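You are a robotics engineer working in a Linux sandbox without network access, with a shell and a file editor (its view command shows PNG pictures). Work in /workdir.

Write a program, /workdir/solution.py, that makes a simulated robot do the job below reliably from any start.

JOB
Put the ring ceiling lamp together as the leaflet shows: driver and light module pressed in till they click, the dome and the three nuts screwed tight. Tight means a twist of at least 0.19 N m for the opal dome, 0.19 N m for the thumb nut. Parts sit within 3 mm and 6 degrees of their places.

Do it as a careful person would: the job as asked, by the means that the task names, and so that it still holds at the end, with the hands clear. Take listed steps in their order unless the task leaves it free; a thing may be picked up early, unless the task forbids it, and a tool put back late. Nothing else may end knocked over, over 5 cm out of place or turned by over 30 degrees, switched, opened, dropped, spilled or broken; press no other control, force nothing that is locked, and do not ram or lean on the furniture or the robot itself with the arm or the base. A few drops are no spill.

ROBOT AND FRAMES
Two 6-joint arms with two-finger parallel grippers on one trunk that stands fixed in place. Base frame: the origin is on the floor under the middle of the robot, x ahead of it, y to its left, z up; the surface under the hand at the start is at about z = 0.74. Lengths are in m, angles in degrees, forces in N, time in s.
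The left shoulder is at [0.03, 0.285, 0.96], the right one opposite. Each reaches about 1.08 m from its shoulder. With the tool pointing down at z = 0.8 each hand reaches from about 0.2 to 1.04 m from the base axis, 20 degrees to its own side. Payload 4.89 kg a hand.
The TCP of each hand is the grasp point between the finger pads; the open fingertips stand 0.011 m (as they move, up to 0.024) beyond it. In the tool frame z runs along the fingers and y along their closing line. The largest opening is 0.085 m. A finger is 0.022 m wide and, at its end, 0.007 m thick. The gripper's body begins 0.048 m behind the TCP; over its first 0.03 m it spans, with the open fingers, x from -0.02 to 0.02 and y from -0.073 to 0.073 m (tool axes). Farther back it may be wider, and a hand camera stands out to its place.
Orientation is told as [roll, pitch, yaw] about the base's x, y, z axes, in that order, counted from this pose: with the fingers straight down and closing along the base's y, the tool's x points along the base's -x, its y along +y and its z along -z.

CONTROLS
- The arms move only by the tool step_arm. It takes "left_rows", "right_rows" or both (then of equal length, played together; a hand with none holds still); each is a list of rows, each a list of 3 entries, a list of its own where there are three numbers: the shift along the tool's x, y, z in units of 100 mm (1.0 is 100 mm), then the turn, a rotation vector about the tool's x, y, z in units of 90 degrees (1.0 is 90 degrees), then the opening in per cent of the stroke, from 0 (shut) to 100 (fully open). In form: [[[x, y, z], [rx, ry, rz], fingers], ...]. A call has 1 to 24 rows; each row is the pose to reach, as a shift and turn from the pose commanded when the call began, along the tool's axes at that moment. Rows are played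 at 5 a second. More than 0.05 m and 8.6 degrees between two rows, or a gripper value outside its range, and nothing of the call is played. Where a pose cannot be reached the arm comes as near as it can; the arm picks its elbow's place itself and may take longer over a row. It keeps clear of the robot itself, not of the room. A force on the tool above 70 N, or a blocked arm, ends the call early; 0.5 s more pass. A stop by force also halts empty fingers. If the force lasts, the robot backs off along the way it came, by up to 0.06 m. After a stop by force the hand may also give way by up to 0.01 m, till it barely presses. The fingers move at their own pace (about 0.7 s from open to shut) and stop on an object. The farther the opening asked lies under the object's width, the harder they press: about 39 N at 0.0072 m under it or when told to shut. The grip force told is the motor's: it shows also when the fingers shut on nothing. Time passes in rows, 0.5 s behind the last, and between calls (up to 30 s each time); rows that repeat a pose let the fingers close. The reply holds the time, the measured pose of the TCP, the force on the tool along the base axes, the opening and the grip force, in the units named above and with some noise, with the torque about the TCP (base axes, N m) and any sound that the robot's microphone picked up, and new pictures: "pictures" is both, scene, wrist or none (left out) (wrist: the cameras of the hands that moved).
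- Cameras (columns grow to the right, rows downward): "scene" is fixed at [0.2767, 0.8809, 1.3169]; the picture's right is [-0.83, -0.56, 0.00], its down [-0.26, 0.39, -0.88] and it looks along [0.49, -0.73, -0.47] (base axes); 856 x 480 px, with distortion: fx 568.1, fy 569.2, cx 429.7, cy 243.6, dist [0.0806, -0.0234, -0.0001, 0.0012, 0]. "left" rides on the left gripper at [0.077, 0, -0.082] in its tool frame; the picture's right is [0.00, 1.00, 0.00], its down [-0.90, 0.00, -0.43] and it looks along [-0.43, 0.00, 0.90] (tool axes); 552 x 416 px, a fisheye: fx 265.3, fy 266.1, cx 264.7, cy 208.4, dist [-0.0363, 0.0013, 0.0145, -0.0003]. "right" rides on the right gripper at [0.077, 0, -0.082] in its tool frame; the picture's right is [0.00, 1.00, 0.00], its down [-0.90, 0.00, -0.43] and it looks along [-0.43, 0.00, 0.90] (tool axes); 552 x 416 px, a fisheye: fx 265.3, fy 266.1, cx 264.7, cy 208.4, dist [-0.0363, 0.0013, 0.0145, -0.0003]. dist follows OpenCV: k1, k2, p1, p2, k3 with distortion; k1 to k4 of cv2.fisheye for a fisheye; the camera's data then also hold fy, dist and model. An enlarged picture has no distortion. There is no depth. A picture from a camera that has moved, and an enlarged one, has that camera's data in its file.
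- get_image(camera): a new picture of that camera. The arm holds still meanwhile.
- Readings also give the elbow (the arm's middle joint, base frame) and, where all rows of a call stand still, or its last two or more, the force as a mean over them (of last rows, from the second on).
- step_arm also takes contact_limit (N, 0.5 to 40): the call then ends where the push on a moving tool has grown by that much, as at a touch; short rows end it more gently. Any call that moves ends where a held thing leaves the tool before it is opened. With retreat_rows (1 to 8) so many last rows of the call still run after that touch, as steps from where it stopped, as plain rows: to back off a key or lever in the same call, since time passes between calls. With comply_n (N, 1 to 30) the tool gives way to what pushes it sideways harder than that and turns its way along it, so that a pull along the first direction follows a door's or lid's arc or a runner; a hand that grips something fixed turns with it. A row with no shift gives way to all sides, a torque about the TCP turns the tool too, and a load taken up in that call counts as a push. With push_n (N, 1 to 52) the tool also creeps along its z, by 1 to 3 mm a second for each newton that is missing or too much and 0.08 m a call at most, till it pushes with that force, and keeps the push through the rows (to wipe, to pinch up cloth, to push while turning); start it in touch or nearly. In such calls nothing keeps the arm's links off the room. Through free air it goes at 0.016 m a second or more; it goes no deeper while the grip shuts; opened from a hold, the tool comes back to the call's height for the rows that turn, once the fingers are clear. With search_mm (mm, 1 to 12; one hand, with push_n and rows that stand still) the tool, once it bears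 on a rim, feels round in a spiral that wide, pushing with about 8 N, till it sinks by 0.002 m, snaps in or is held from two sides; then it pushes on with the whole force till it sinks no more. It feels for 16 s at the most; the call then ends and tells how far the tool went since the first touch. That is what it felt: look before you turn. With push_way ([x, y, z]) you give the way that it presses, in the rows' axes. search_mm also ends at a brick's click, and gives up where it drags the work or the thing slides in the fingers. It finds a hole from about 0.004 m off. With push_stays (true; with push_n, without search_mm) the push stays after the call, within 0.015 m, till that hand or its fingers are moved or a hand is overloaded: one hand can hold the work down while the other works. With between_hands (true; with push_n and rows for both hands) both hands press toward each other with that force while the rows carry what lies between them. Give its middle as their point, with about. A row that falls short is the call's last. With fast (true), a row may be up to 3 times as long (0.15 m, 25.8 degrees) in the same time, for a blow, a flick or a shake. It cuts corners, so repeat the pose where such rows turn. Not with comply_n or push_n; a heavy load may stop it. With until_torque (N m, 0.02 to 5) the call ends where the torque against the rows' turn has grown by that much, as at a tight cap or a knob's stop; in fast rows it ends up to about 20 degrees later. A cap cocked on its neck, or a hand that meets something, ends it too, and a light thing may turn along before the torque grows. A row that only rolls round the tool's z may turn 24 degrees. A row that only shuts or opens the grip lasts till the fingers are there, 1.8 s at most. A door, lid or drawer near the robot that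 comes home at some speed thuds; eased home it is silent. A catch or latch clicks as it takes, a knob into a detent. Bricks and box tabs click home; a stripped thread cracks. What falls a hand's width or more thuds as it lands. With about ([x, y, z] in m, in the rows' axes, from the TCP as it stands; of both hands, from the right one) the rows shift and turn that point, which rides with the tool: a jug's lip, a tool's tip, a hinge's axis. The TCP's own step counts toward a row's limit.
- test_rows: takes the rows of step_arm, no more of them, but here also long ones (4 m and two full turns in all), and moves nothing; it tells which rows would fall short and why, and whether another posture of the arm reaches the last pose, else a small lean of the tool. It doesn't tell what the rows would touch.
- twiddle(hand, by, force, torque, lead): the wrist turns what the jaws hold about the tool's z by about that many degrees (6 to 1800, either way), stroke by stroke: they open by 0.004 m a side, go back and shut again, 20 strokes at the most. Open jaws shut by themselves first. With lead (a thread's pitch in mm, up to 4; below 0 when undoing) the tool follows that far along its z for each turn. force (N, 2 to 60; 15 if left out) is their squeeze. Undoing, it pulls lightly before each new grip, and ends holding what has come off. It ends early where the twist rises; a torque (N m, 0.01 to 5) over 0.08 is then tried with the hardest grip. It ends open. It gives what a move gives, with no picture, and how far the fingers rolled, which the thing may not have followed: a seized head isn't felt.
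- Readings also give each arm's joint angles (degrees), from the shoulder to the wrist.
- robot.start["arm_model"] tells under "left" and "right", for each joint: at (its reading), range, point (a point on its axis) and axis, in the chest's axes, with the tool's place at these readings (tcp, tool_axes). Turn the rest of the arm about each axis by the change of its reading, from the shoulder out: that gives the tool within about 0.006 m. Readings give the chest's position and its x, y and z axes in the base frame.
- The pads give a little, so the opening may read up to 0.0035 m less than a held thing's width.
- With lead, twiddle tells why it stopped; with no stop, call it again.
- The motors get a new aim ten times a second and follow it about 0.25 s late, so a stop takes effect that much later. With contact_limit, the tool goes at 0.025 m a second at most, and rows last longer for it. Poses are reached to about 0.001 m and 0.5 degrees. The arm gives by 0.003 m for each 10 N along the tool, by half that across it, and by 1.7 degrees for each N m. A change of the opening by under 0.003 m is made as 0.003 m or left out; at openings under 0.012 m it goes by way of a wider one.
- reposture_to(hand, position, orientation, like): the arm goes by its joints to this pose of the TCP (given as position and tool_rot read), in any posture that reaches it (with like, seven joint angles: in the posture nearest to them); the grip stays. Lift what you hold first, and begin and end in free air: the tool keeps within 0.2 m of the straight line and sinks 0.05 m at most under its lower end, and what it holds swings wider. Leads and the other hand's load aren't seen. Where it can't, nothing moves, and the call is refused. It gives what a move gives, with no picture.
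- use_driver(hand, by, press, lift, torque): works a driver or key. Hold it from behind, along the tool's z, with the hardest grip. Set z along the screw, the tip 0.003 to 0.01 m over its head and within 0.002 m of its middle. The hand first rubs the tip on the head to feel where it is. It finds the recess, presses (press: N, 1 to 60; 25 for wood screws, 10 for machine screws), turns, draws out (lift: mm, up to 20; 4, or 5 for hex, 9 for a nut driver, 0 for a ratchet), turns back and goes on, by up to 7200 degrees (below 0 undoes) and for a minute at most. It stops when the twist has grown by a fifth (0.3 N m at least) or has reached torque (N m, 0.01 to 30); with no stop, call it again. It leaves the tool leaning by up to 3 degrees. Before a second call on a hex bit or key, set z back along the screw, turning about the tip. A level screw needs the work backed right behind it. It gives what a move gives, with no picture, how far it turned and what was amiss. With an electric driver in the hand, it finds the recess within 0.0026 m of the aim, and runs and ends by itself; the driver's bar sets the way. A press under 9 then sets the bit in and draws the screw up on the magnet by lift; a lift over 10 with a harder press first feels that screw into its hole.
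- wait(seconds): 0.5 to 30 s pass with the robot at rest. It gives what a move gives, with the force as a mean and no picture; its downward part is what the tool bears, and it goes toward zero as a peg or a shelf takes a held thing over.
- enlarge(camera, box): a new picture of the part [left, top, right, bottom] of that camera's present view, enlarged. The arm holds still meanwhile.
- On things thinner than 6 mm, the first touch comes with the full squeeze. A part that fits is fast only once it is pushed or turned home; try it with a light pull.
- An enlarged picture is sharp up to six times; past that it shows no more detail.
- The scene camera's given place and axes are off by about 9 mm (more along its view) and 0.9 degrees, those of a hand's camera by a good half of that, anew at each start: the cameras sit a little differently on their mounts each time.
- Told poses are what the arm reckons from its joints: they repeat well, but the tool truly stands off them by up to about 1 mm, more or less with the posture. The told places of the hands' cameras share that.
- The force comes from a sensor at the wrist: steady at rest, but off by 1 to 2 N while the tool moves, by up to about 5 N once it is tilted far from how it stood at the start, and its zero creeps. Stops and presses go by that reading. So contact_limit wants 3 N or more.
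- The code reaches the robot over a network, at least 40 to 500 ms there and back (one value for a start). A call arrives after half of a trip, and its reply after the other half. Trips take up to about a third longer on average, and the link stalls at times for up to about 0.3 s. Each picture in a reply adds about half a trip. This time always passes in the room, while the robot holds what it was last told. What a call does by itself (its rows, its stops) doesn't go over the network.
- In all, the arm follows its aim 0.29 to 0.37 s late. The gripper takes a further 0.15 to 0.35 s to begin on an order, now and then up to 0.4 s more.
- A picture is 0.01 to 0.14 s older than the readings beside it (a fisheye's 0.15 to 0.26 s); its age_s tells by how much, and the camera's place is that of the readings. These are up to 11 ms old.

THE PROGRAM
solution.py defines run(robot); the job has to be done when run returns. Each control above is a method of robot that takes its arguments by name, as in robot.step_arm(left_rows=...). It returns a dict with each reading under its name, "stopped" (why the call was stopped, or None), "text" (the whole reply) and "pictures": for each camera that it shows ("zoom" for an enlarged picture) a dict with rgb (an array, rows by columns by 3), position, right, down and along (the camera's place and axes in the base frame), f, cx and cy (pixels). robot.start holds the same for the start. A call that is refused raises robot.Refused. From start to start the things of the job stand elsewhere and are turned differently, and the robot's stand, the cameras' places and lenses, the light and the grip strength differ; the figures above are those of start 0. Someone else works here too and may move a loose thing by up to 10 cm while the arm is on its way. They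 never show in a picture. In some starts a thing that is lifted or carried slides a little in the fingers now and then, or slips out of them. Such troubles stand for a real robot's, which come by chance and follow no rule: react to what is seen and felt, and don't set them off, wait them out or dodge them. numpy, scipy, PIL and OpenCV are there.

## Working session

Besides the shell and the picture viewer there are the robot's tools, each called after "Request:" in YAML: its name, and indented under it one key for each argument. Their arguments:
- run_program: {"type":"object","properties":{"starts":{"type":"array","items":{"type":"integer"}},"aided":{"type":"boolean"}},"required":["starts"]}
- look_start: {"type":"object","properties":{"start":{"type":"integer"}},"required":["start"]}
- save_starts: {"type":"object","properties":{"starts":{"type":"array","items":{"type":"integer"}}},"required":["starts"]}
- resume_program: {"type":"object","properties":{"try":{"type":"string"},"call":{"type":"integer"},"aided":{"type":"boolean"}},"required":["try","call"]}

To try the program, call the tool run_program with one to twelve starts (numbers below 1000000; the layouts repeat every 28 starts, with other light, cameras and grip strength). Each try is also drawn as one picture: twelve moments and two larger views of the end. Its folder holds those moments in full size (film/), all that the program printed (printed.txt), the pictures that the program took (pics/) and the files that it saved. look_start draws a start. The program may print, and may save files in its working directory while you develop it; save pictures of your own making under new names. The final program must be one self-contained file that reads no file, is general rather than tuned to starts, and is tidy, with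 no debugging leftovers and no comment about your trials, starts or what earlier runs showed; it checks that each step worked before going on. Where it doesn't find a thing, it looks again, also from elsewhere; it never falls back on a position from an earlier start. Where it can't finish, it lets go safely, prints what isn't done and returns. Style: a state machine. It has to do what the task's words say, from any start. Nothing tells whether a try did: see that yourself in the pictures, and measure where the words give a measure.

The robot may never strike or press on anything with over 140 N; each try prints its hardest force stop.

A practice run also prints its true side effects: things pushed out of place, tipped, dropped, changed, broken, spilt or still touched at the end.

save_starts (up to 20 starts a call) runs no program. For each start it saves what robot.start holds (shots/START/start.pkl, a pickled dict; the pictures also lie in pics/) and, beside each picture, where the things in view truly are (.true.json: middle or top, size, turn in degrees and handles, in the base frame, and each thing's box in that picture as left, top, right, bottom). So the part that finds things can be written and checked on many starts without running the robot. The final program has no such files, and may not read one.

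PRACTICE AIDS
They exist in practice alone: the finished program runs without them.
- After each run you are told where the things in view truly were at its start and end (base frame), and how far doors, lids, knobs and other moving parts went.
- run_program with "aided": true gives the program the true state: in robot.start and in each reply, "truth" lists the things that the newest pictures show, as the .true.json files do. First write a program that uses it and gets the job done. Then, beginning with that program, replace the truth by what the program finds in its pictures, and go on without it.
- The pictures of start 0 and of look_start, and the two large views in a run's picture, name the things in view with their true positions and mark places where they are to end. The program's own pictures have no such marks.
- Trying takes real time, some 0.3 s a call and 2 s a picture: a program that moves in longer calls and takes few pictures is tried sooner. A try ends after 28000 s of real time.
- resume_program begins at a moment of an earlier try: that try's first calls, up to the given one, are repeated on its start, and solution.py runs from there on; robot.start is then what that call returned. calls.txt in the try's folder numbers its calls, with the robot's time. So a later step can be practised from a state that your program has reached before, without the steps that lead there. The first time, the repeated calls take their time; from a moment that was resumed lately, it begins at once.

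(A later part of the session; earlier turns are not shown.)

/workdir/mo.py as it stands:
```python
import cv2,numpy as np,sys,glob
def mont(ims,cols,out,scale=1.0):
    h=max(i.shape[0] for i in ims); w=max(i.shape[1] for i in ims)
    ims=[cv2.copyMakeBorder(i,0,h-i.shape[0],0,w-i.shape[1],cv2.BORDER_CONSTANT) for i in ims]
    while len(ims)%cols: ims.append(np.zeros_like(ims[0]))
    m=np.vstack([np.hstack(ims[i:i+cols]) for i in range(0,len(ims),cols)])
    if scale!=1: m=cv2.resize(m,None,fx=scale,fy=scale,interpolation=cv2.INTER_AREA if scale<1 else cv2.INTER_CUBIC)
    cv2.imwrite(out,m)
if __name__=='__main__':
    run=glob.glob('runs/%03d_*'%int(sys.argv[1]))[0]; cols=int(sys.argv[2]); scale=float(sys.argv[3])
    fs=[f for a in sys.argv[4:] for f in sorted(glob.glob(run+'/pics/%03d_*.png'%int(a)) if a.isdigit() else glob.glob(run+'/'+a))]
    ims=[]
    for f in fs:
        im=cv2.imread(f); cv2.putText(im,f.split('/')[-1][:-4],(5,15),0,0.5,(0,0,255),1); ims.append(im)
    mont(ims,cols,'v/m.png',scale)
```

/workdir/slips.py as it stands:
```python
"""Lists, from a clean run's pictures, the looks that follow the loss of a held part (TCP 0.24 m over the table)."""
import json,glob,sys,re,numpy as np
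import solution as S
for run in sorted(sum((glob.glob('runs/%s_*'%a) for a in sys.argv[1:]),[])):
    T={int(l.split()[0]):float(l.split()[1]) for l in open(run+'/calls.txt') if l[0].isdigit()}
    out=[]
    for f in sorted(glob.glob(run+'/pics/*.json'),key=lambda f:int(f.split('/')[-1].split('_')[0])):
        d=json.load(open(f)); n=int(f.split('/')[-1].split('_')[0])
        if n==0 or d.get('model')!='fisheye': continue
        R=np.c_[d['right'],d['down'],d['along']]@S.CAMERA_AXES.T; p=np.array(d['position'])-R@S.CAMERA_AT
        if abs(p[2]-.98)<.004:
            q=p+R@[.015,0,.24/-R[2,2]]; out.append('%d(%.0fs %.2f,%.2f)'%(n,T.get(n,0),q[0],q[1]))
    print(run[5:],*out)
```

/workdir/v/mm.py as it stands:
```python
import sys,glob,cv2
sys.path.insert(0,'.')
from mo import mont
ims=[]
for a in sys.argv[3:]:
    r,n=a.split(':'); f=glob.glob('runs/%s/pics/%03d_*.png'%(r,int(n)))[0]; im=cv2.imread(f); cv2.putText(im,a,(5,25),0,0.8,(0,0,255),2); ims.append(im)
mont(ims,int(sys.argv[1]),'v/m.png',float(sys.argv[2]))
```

View /workdir/v/m.png

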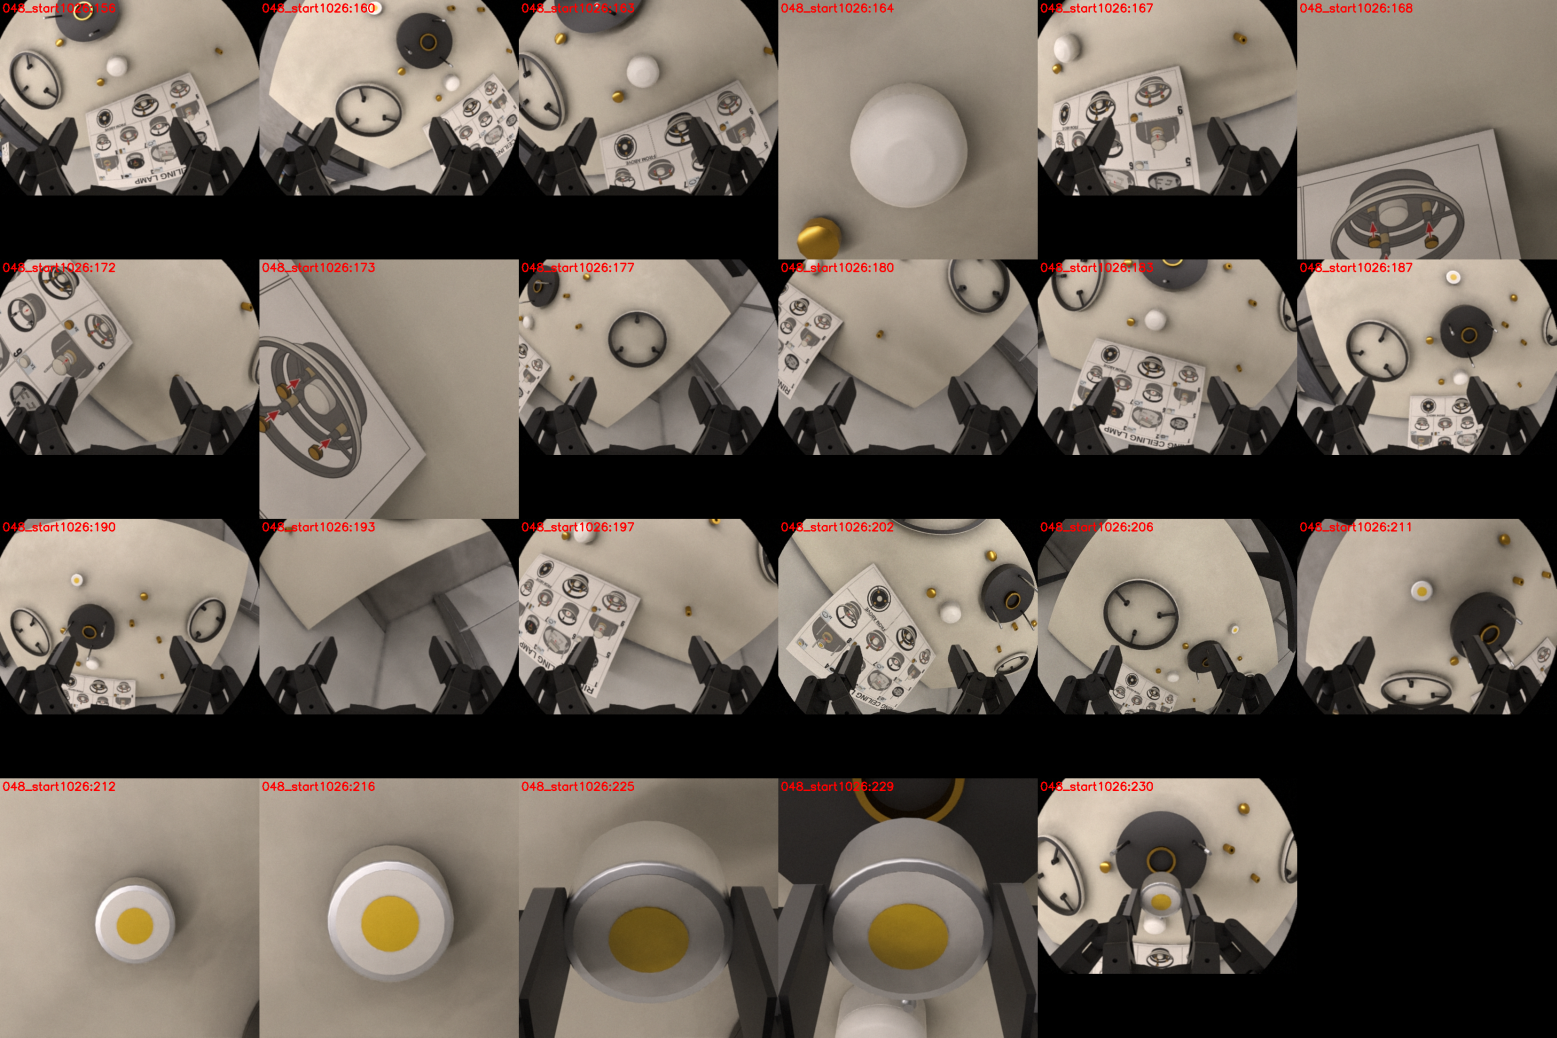

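Request:
run_program:
  starts: [1030,1031,1032,1033]
  aided: false

```text
start 1030: the program ran to its end; ended at 1714 s after 979 calls; force stops 0; side effects: none; picture: runs/049_start1030/film.png
truly, at the start (base frame, m): lamp canopy middle [0.693, 0.028, 0.796], turned -90.0 degrees; cover plate middle [0.838, 0.423, 0.748], turned -177.0 degrees; small light ring middle [0.555, 0.391, 0.754], turned -45.0 degrees; large light ring middle [0.731, -0.361, 0.754], turned 95.0 degrees; spacer sleeve middle [0.489, 0.039, 0.753], turned 95.0 degrees; spacer sleeve middle [0.588, 0.159, 0.753], turned -72.0 degrees; spacer sleeve middle [0.546, 0.122, 0.753], turned -159.0 degrees; lamp driver middle [0.68, 0.182, 0.75], turned 86.0 degrees; light module middle [0.432, -0.007, 0.752], turned -20.0 degrees; opal dome middle [0.915, 0.005, 0.76], turned 71.0 degrees; thumb nut middle [0.832, 0.023, 0.749], turned -44.0 degrees; thumb nut middle [0.912, 0.085, 0.749], turned 39.0 degrees; thumb nut middle [0.557, -0.069, 0.749], turned 177.0 degrees
truly, at the end (base frame, m): lamp canopy middle [0.693, 0.028, 0.796], turned -90.0 degrees; cover plate middle [0.692, 0.029, 0.776], turned 149.0 degrees; small light ring middle [0.693, 0.029, 0.786], turned -90.0 degrees; large light ring middle [0.694, 0.029, 0.834], turned 150.0 degrees; spacer sleeve middle [0.66, 0.085, 0.807], turned 63.0 degrees; spacer sleeve middle [0.66, -0.029, 0.807], turned 3.0 degrees; spacer sleeve middle [0.76, 0.028, 0.807], turned -159.0 degrees; opal dome middle [0.693, 0.028, 0.793], turned 8.0 degrees; thumb nut middle [0.759, 0.028, 0.851], turned -31.0 degrees; thumb nut middle [0.66, -0.029, 0.851], turned 164.0 degrees; thumb nut middle [0.66, 0.086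, 0.851], turned 104.0 degrees

start 1031: the program ran to its end; ended at 1591 s after 804 calls; force stops 0; side effects: none; picture: runs/049_start1031/film.png
truly, at the start (base frame, m): lamp canopy middle [0.656, 0.131, 0.796], turned -93.0 degrees; cover plate middle [0.776, 0.446, 0.748], turned 4.0 degrees; small light ring middle [0.481, 0.426, 0.754], turned 4.0 degrees; large light ring middle [0.546, -0.161, 0.754], turned -73.0 degrees; spacer sleeve middle [0.861, 0.074, 0.753], turned -179.0 degrees; spacer sleeve middle [0.636, 0.304, 0.753], turned 1.0 degrees; spacer sleeve middle [0.853, 0.008, 0.753], turned -178.0 degrees; lamp driver middle [0.784, 0.276, 0.75], turned -45.0 degrees; light module middle [0.517, 0.142, 0.752], turned 111.0 degrees; opal dome middle [0.793, -0.017, 0.76], turned -101.0 degrees; thumb nut middle [0.801, -0.087, 0.749], turned 141.0 degrees; thumb nut middle [0.781, 0.192, 0.749], turned -38.0 degrees; thumb nut middle [0.85, 0.161, 0.749], turned -126.0 degrees
truly, at the end (base frame, m): lamp canopy middle [0.657, 0.132, 0.796], turned -94.0 degrees; cover plate middle [0.657, 0.131, 0.776], turned -95.0 degrees; small light ring middle [0.656, 0.132, 0.786], turned -94.0 degrees; large light ring middle [0.657, 0.131, 0.834], turned 26.0 degrees; spacer sleeve middle [0.628, 0.192, 0.807], turned 136.0 degrees; spacer sleeve middle [0.62, 0.077, 0.807], turned 57.0 degrees; spacer sleeve middle [0.723, 0.127, 0.807], turned -174.0 degrees; opal dome middle [0.657, 0.132, 0.793], turned 151.0 degrees; thumb nut middle [0.62, 0.077, 0.851], turned -107.0 degrees; thumb nut middle [0.723, 0.127, 0.851], turned 77.0 degrees; thumb nut middle [0.629, 0.191, 0.851], turned 155.0 degrees

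start 1032: the program ran to its end; ended at 2069 s after 1168 calls; force stops 0; side effects: none; picture: runs/049_start1032/film.png
truly, at the start (base frame, m): lamp canopy middle [0.866, -0.039, 0.796], turned -90.0 degrees; cover plate middle [1.024, 0.202, 0.748], turned -94.0 degrees; small light ring middle [0.761, 0.391, 0.754], turned -172.0 degrees; large light ring middle [0.852, -0.461, 0.754], turned -75.0 degrees; spacer sleeve middle [0.748, 0.227, 0.753], turned -143.0 degrees; spacer sleeve middle [0.889, 0.077, 0.753], turned 4.0 degrees; spacer sleeve middle [0.805, 0.202, 0.753], turned -171.0 degrees; lamp driver middle [0.758, -0.184, 0.75], turned 55.0 degrees; light module middle [1.0, -0.014, 0.752], turned -14.0 degrees; opal dome middle [0.853, -0.23, 0.76], turned -86.0 degrees; thumb nut middle [1.002, -0.184, 0.749], turned 169.0 degrees; thumb nut middle [0.75, -0.073, 0.749], turned -89.0 degrees; thumb nut middle [0.68, -0.087, 0.749], turned 55.0 degrees
truly, at the end (base frame, m): lamp canopy middle [0.798, 0.026, 0.796], turned -65.0 degrees; cover plate middle [0.797, 0.026, 0.776], turned 174.0 degrees; small light ring middle [0.797, 0.026, 0.786], turned 175.0 degrees; large light ring middle [0.798, 0.027, 0.834], turned -65.0 degrees; spacer sleeve middle [0.791, -0.039, 0.807], turned 121.0 degrees; spacer sleeve middle [0.858, 0.053, 0.807], turned 30.0 degrees; spacer sleeve middle [0.744, 0.064, 0.807], turned -161.0 degrees; opal dome middle [0.798, 0.026, 0.793], turned -138.0 degrees; thumb nut middle [0.744, 0.064, 0.851], turned 33.0 degrees; thumb nut middle [0.792, -0.039, 0.851], turned -81.0 degrees; thumb nut middle [0.858, 0.054, 0.851], turned -130.0 degrees

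start 1033: the program ran to its end; ended at 1754 s after 807 calls; force stops 0; side effects: none; picture: runs/049_start1033/film.png
truly, at the start (base frame, m): lamp canopy middle [0.801, 0.088, 0.796], turned -93.0 degrees; cover plate middle [0.95, 0.299, 0.748], turned -90.0 degrees; small light ring middle [0.651, 0.433, 0.754], turned -87.0 degrees; large light ring middle [0.83, -0.254, 0.754], turned -90.0 degrees; spacer sleeve middle [0.827, 0.378, 0.753], turned -170.0 degrees; spacer sleeve middle [0.812, 0.269, 0.753], turned -10.0 degrees; spacer sleeve middle [0.816, 0.231, 0.753], turned 13.0 degrees; lamp driver middle [0.651, 0.188, 0.75], turned 94.0 degrees; light module middle [0.674, -0.037, 0.752], turned -1.0 degrees; opal dome middle [0.942, -0.012, 0.76], turned -105.0 degrees; thumb nut middle [0.966, 0.145, 0.749], turned -154.0 degrees; thumb nut middle [0.605, 0.098, 0.749], turned 48.0 degrees; thumb nut middle [0.598, -0.027, 0.749], turned 96.0 degrees
truly, at the end (base frame, m): lamp canopy middle [0.801, 0.088, 0.796], turned -93.0 degrees; cover plate middle [0.802, 0.087, 0.776], turned -94.0 degrees; small light ring middle [0.801, 0.088, 0.786], turned 146.0 degrees; large light ring middle [0.801, 0.089, 0.834], turned -93.0 degrees; spacer sleeve middle [0.867, 0.085, 0.807], turned -172.0 degrees; spacer sleeve middle [0.771, 0.147, 0.807], turned 3.0 degrees; spacer sleeve middle [0.766, 0.033, 0.807], turned 161.0 degrees; opal dome middle [0.802, 0.088, 0.793], turned -167.0 degrees; thumb nut middle [0.772, 0.147, 0.851], turned -51.0 degrees; thumb nut middle [0.867, 0.085, 0.851], turned 160.0 degrees; thumb nut middle [0.765, 0.033, 0.851], turned -132.0 degrees
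```

```bash
cd /workdir; cat runs/049_*/printed.txt | head; python3 slips.py 049 | tee v/s.txt; cmp solution.py v/final_c.py && cmp solution.py runs/049_start1033/solution.py && echo same; python3 v/mm.py 4 0.7 $(awk '{for(i=2;i<=NF;i++) if($i ~ /^[0-9]+\(/){split($i,a,"("); printf "%s:%s ",$1,a[1]}}' v/s.txt)
```

```text
049_start1030 191(372s 0.92,0.17) 195(378s 0.93,-0.14) 349(644s 0.91,0.09) 398(726s 0.94,0.19) 589(1035s 0.71,-0.35)
049_start1031 526(1037s 0.54,-0.16)
049_start1032 736(1325s 0.64,0.32) 792(1408s 0.68,-0.16) 814(1452s 0.66,-0.04)
049_start1033
same
```

View /workdir/v/m.png

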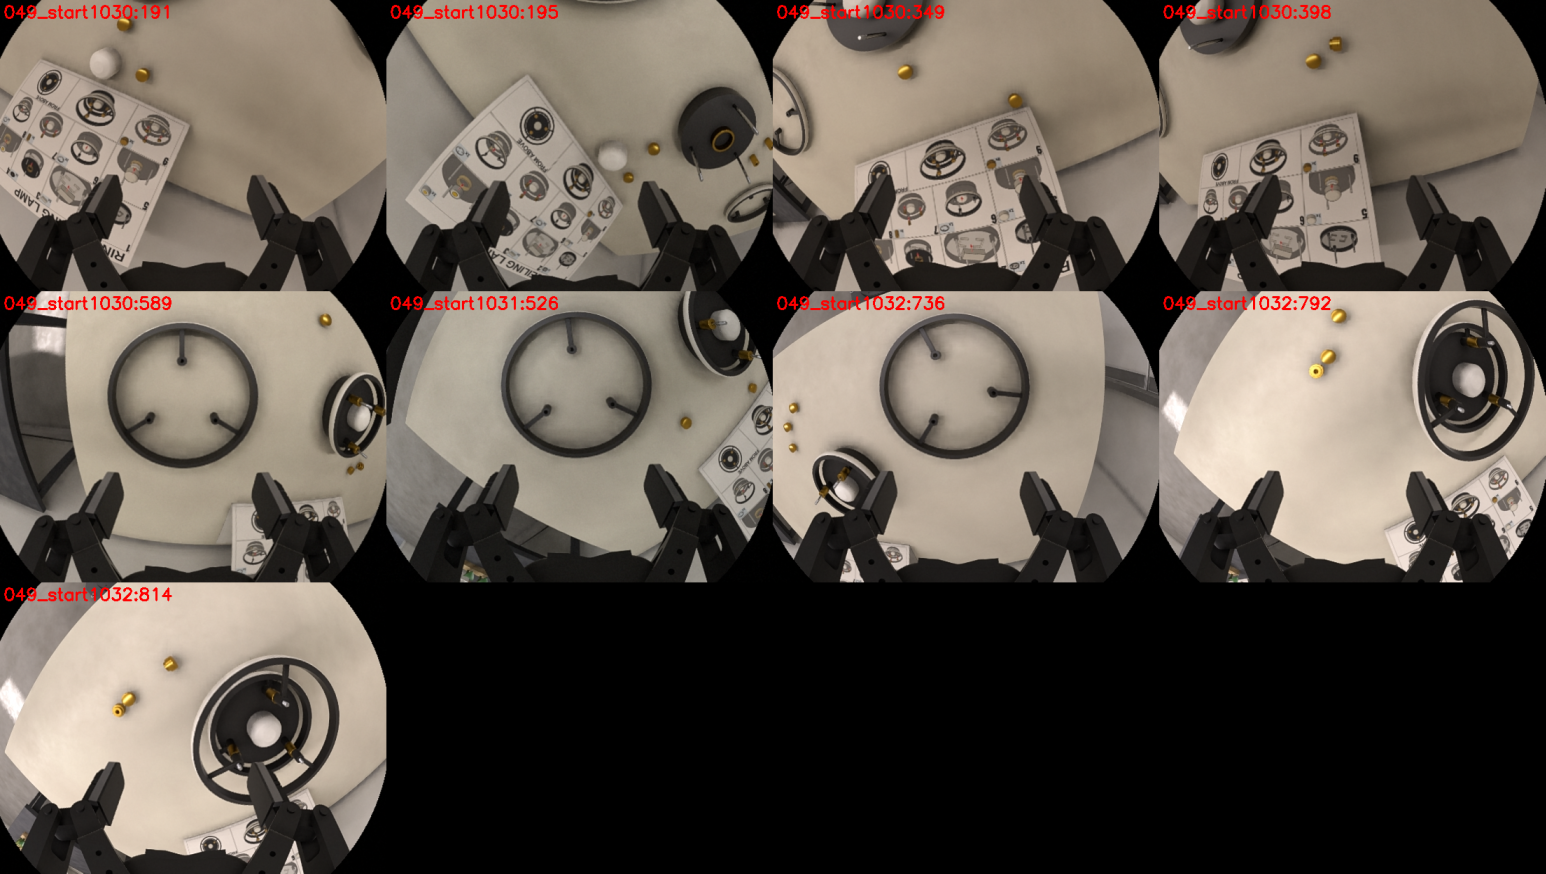

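View /workdir/runs/049_start1032/film.png

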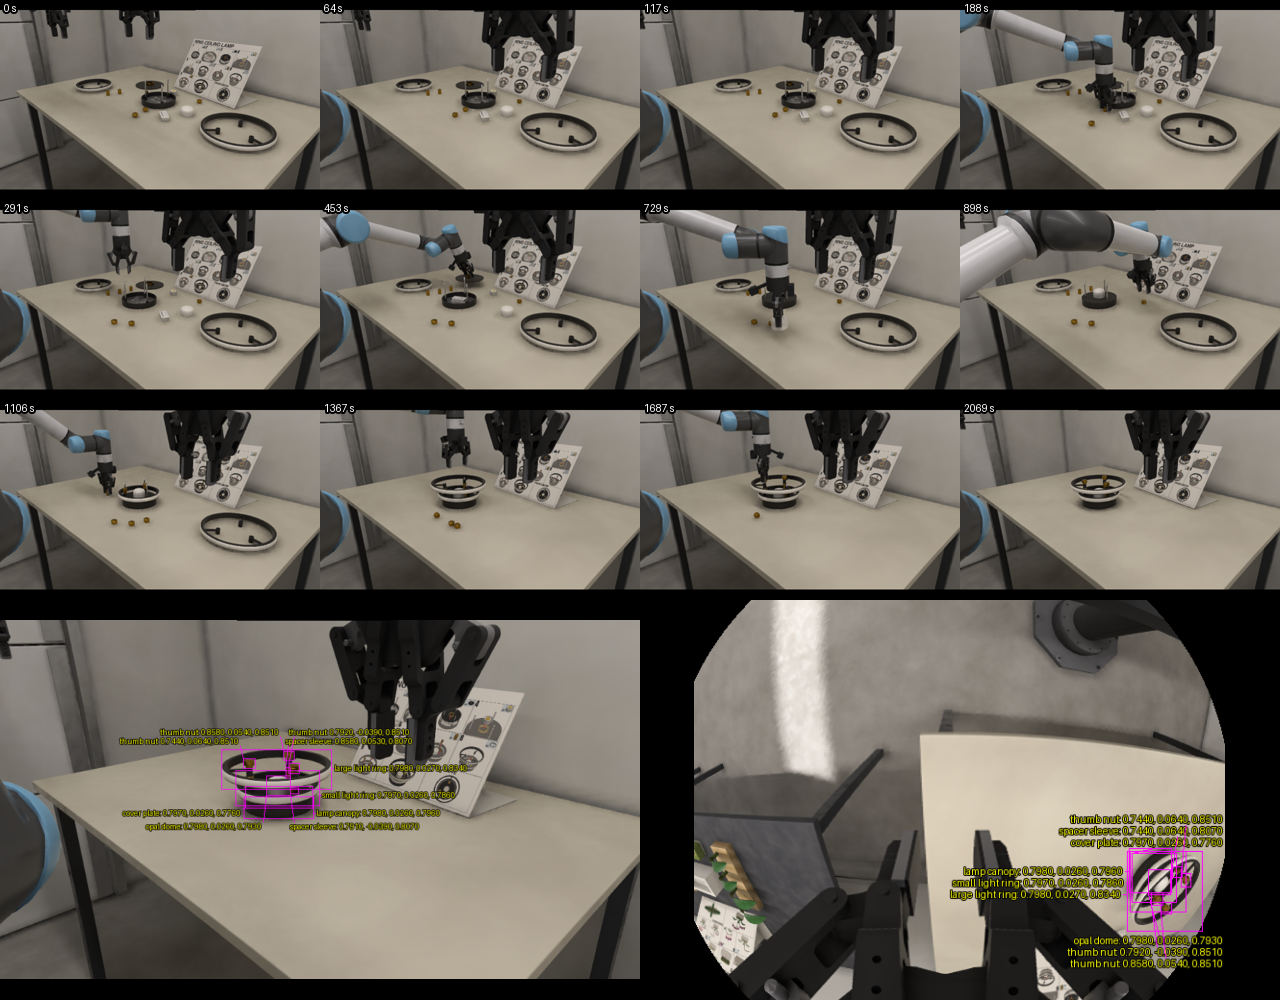

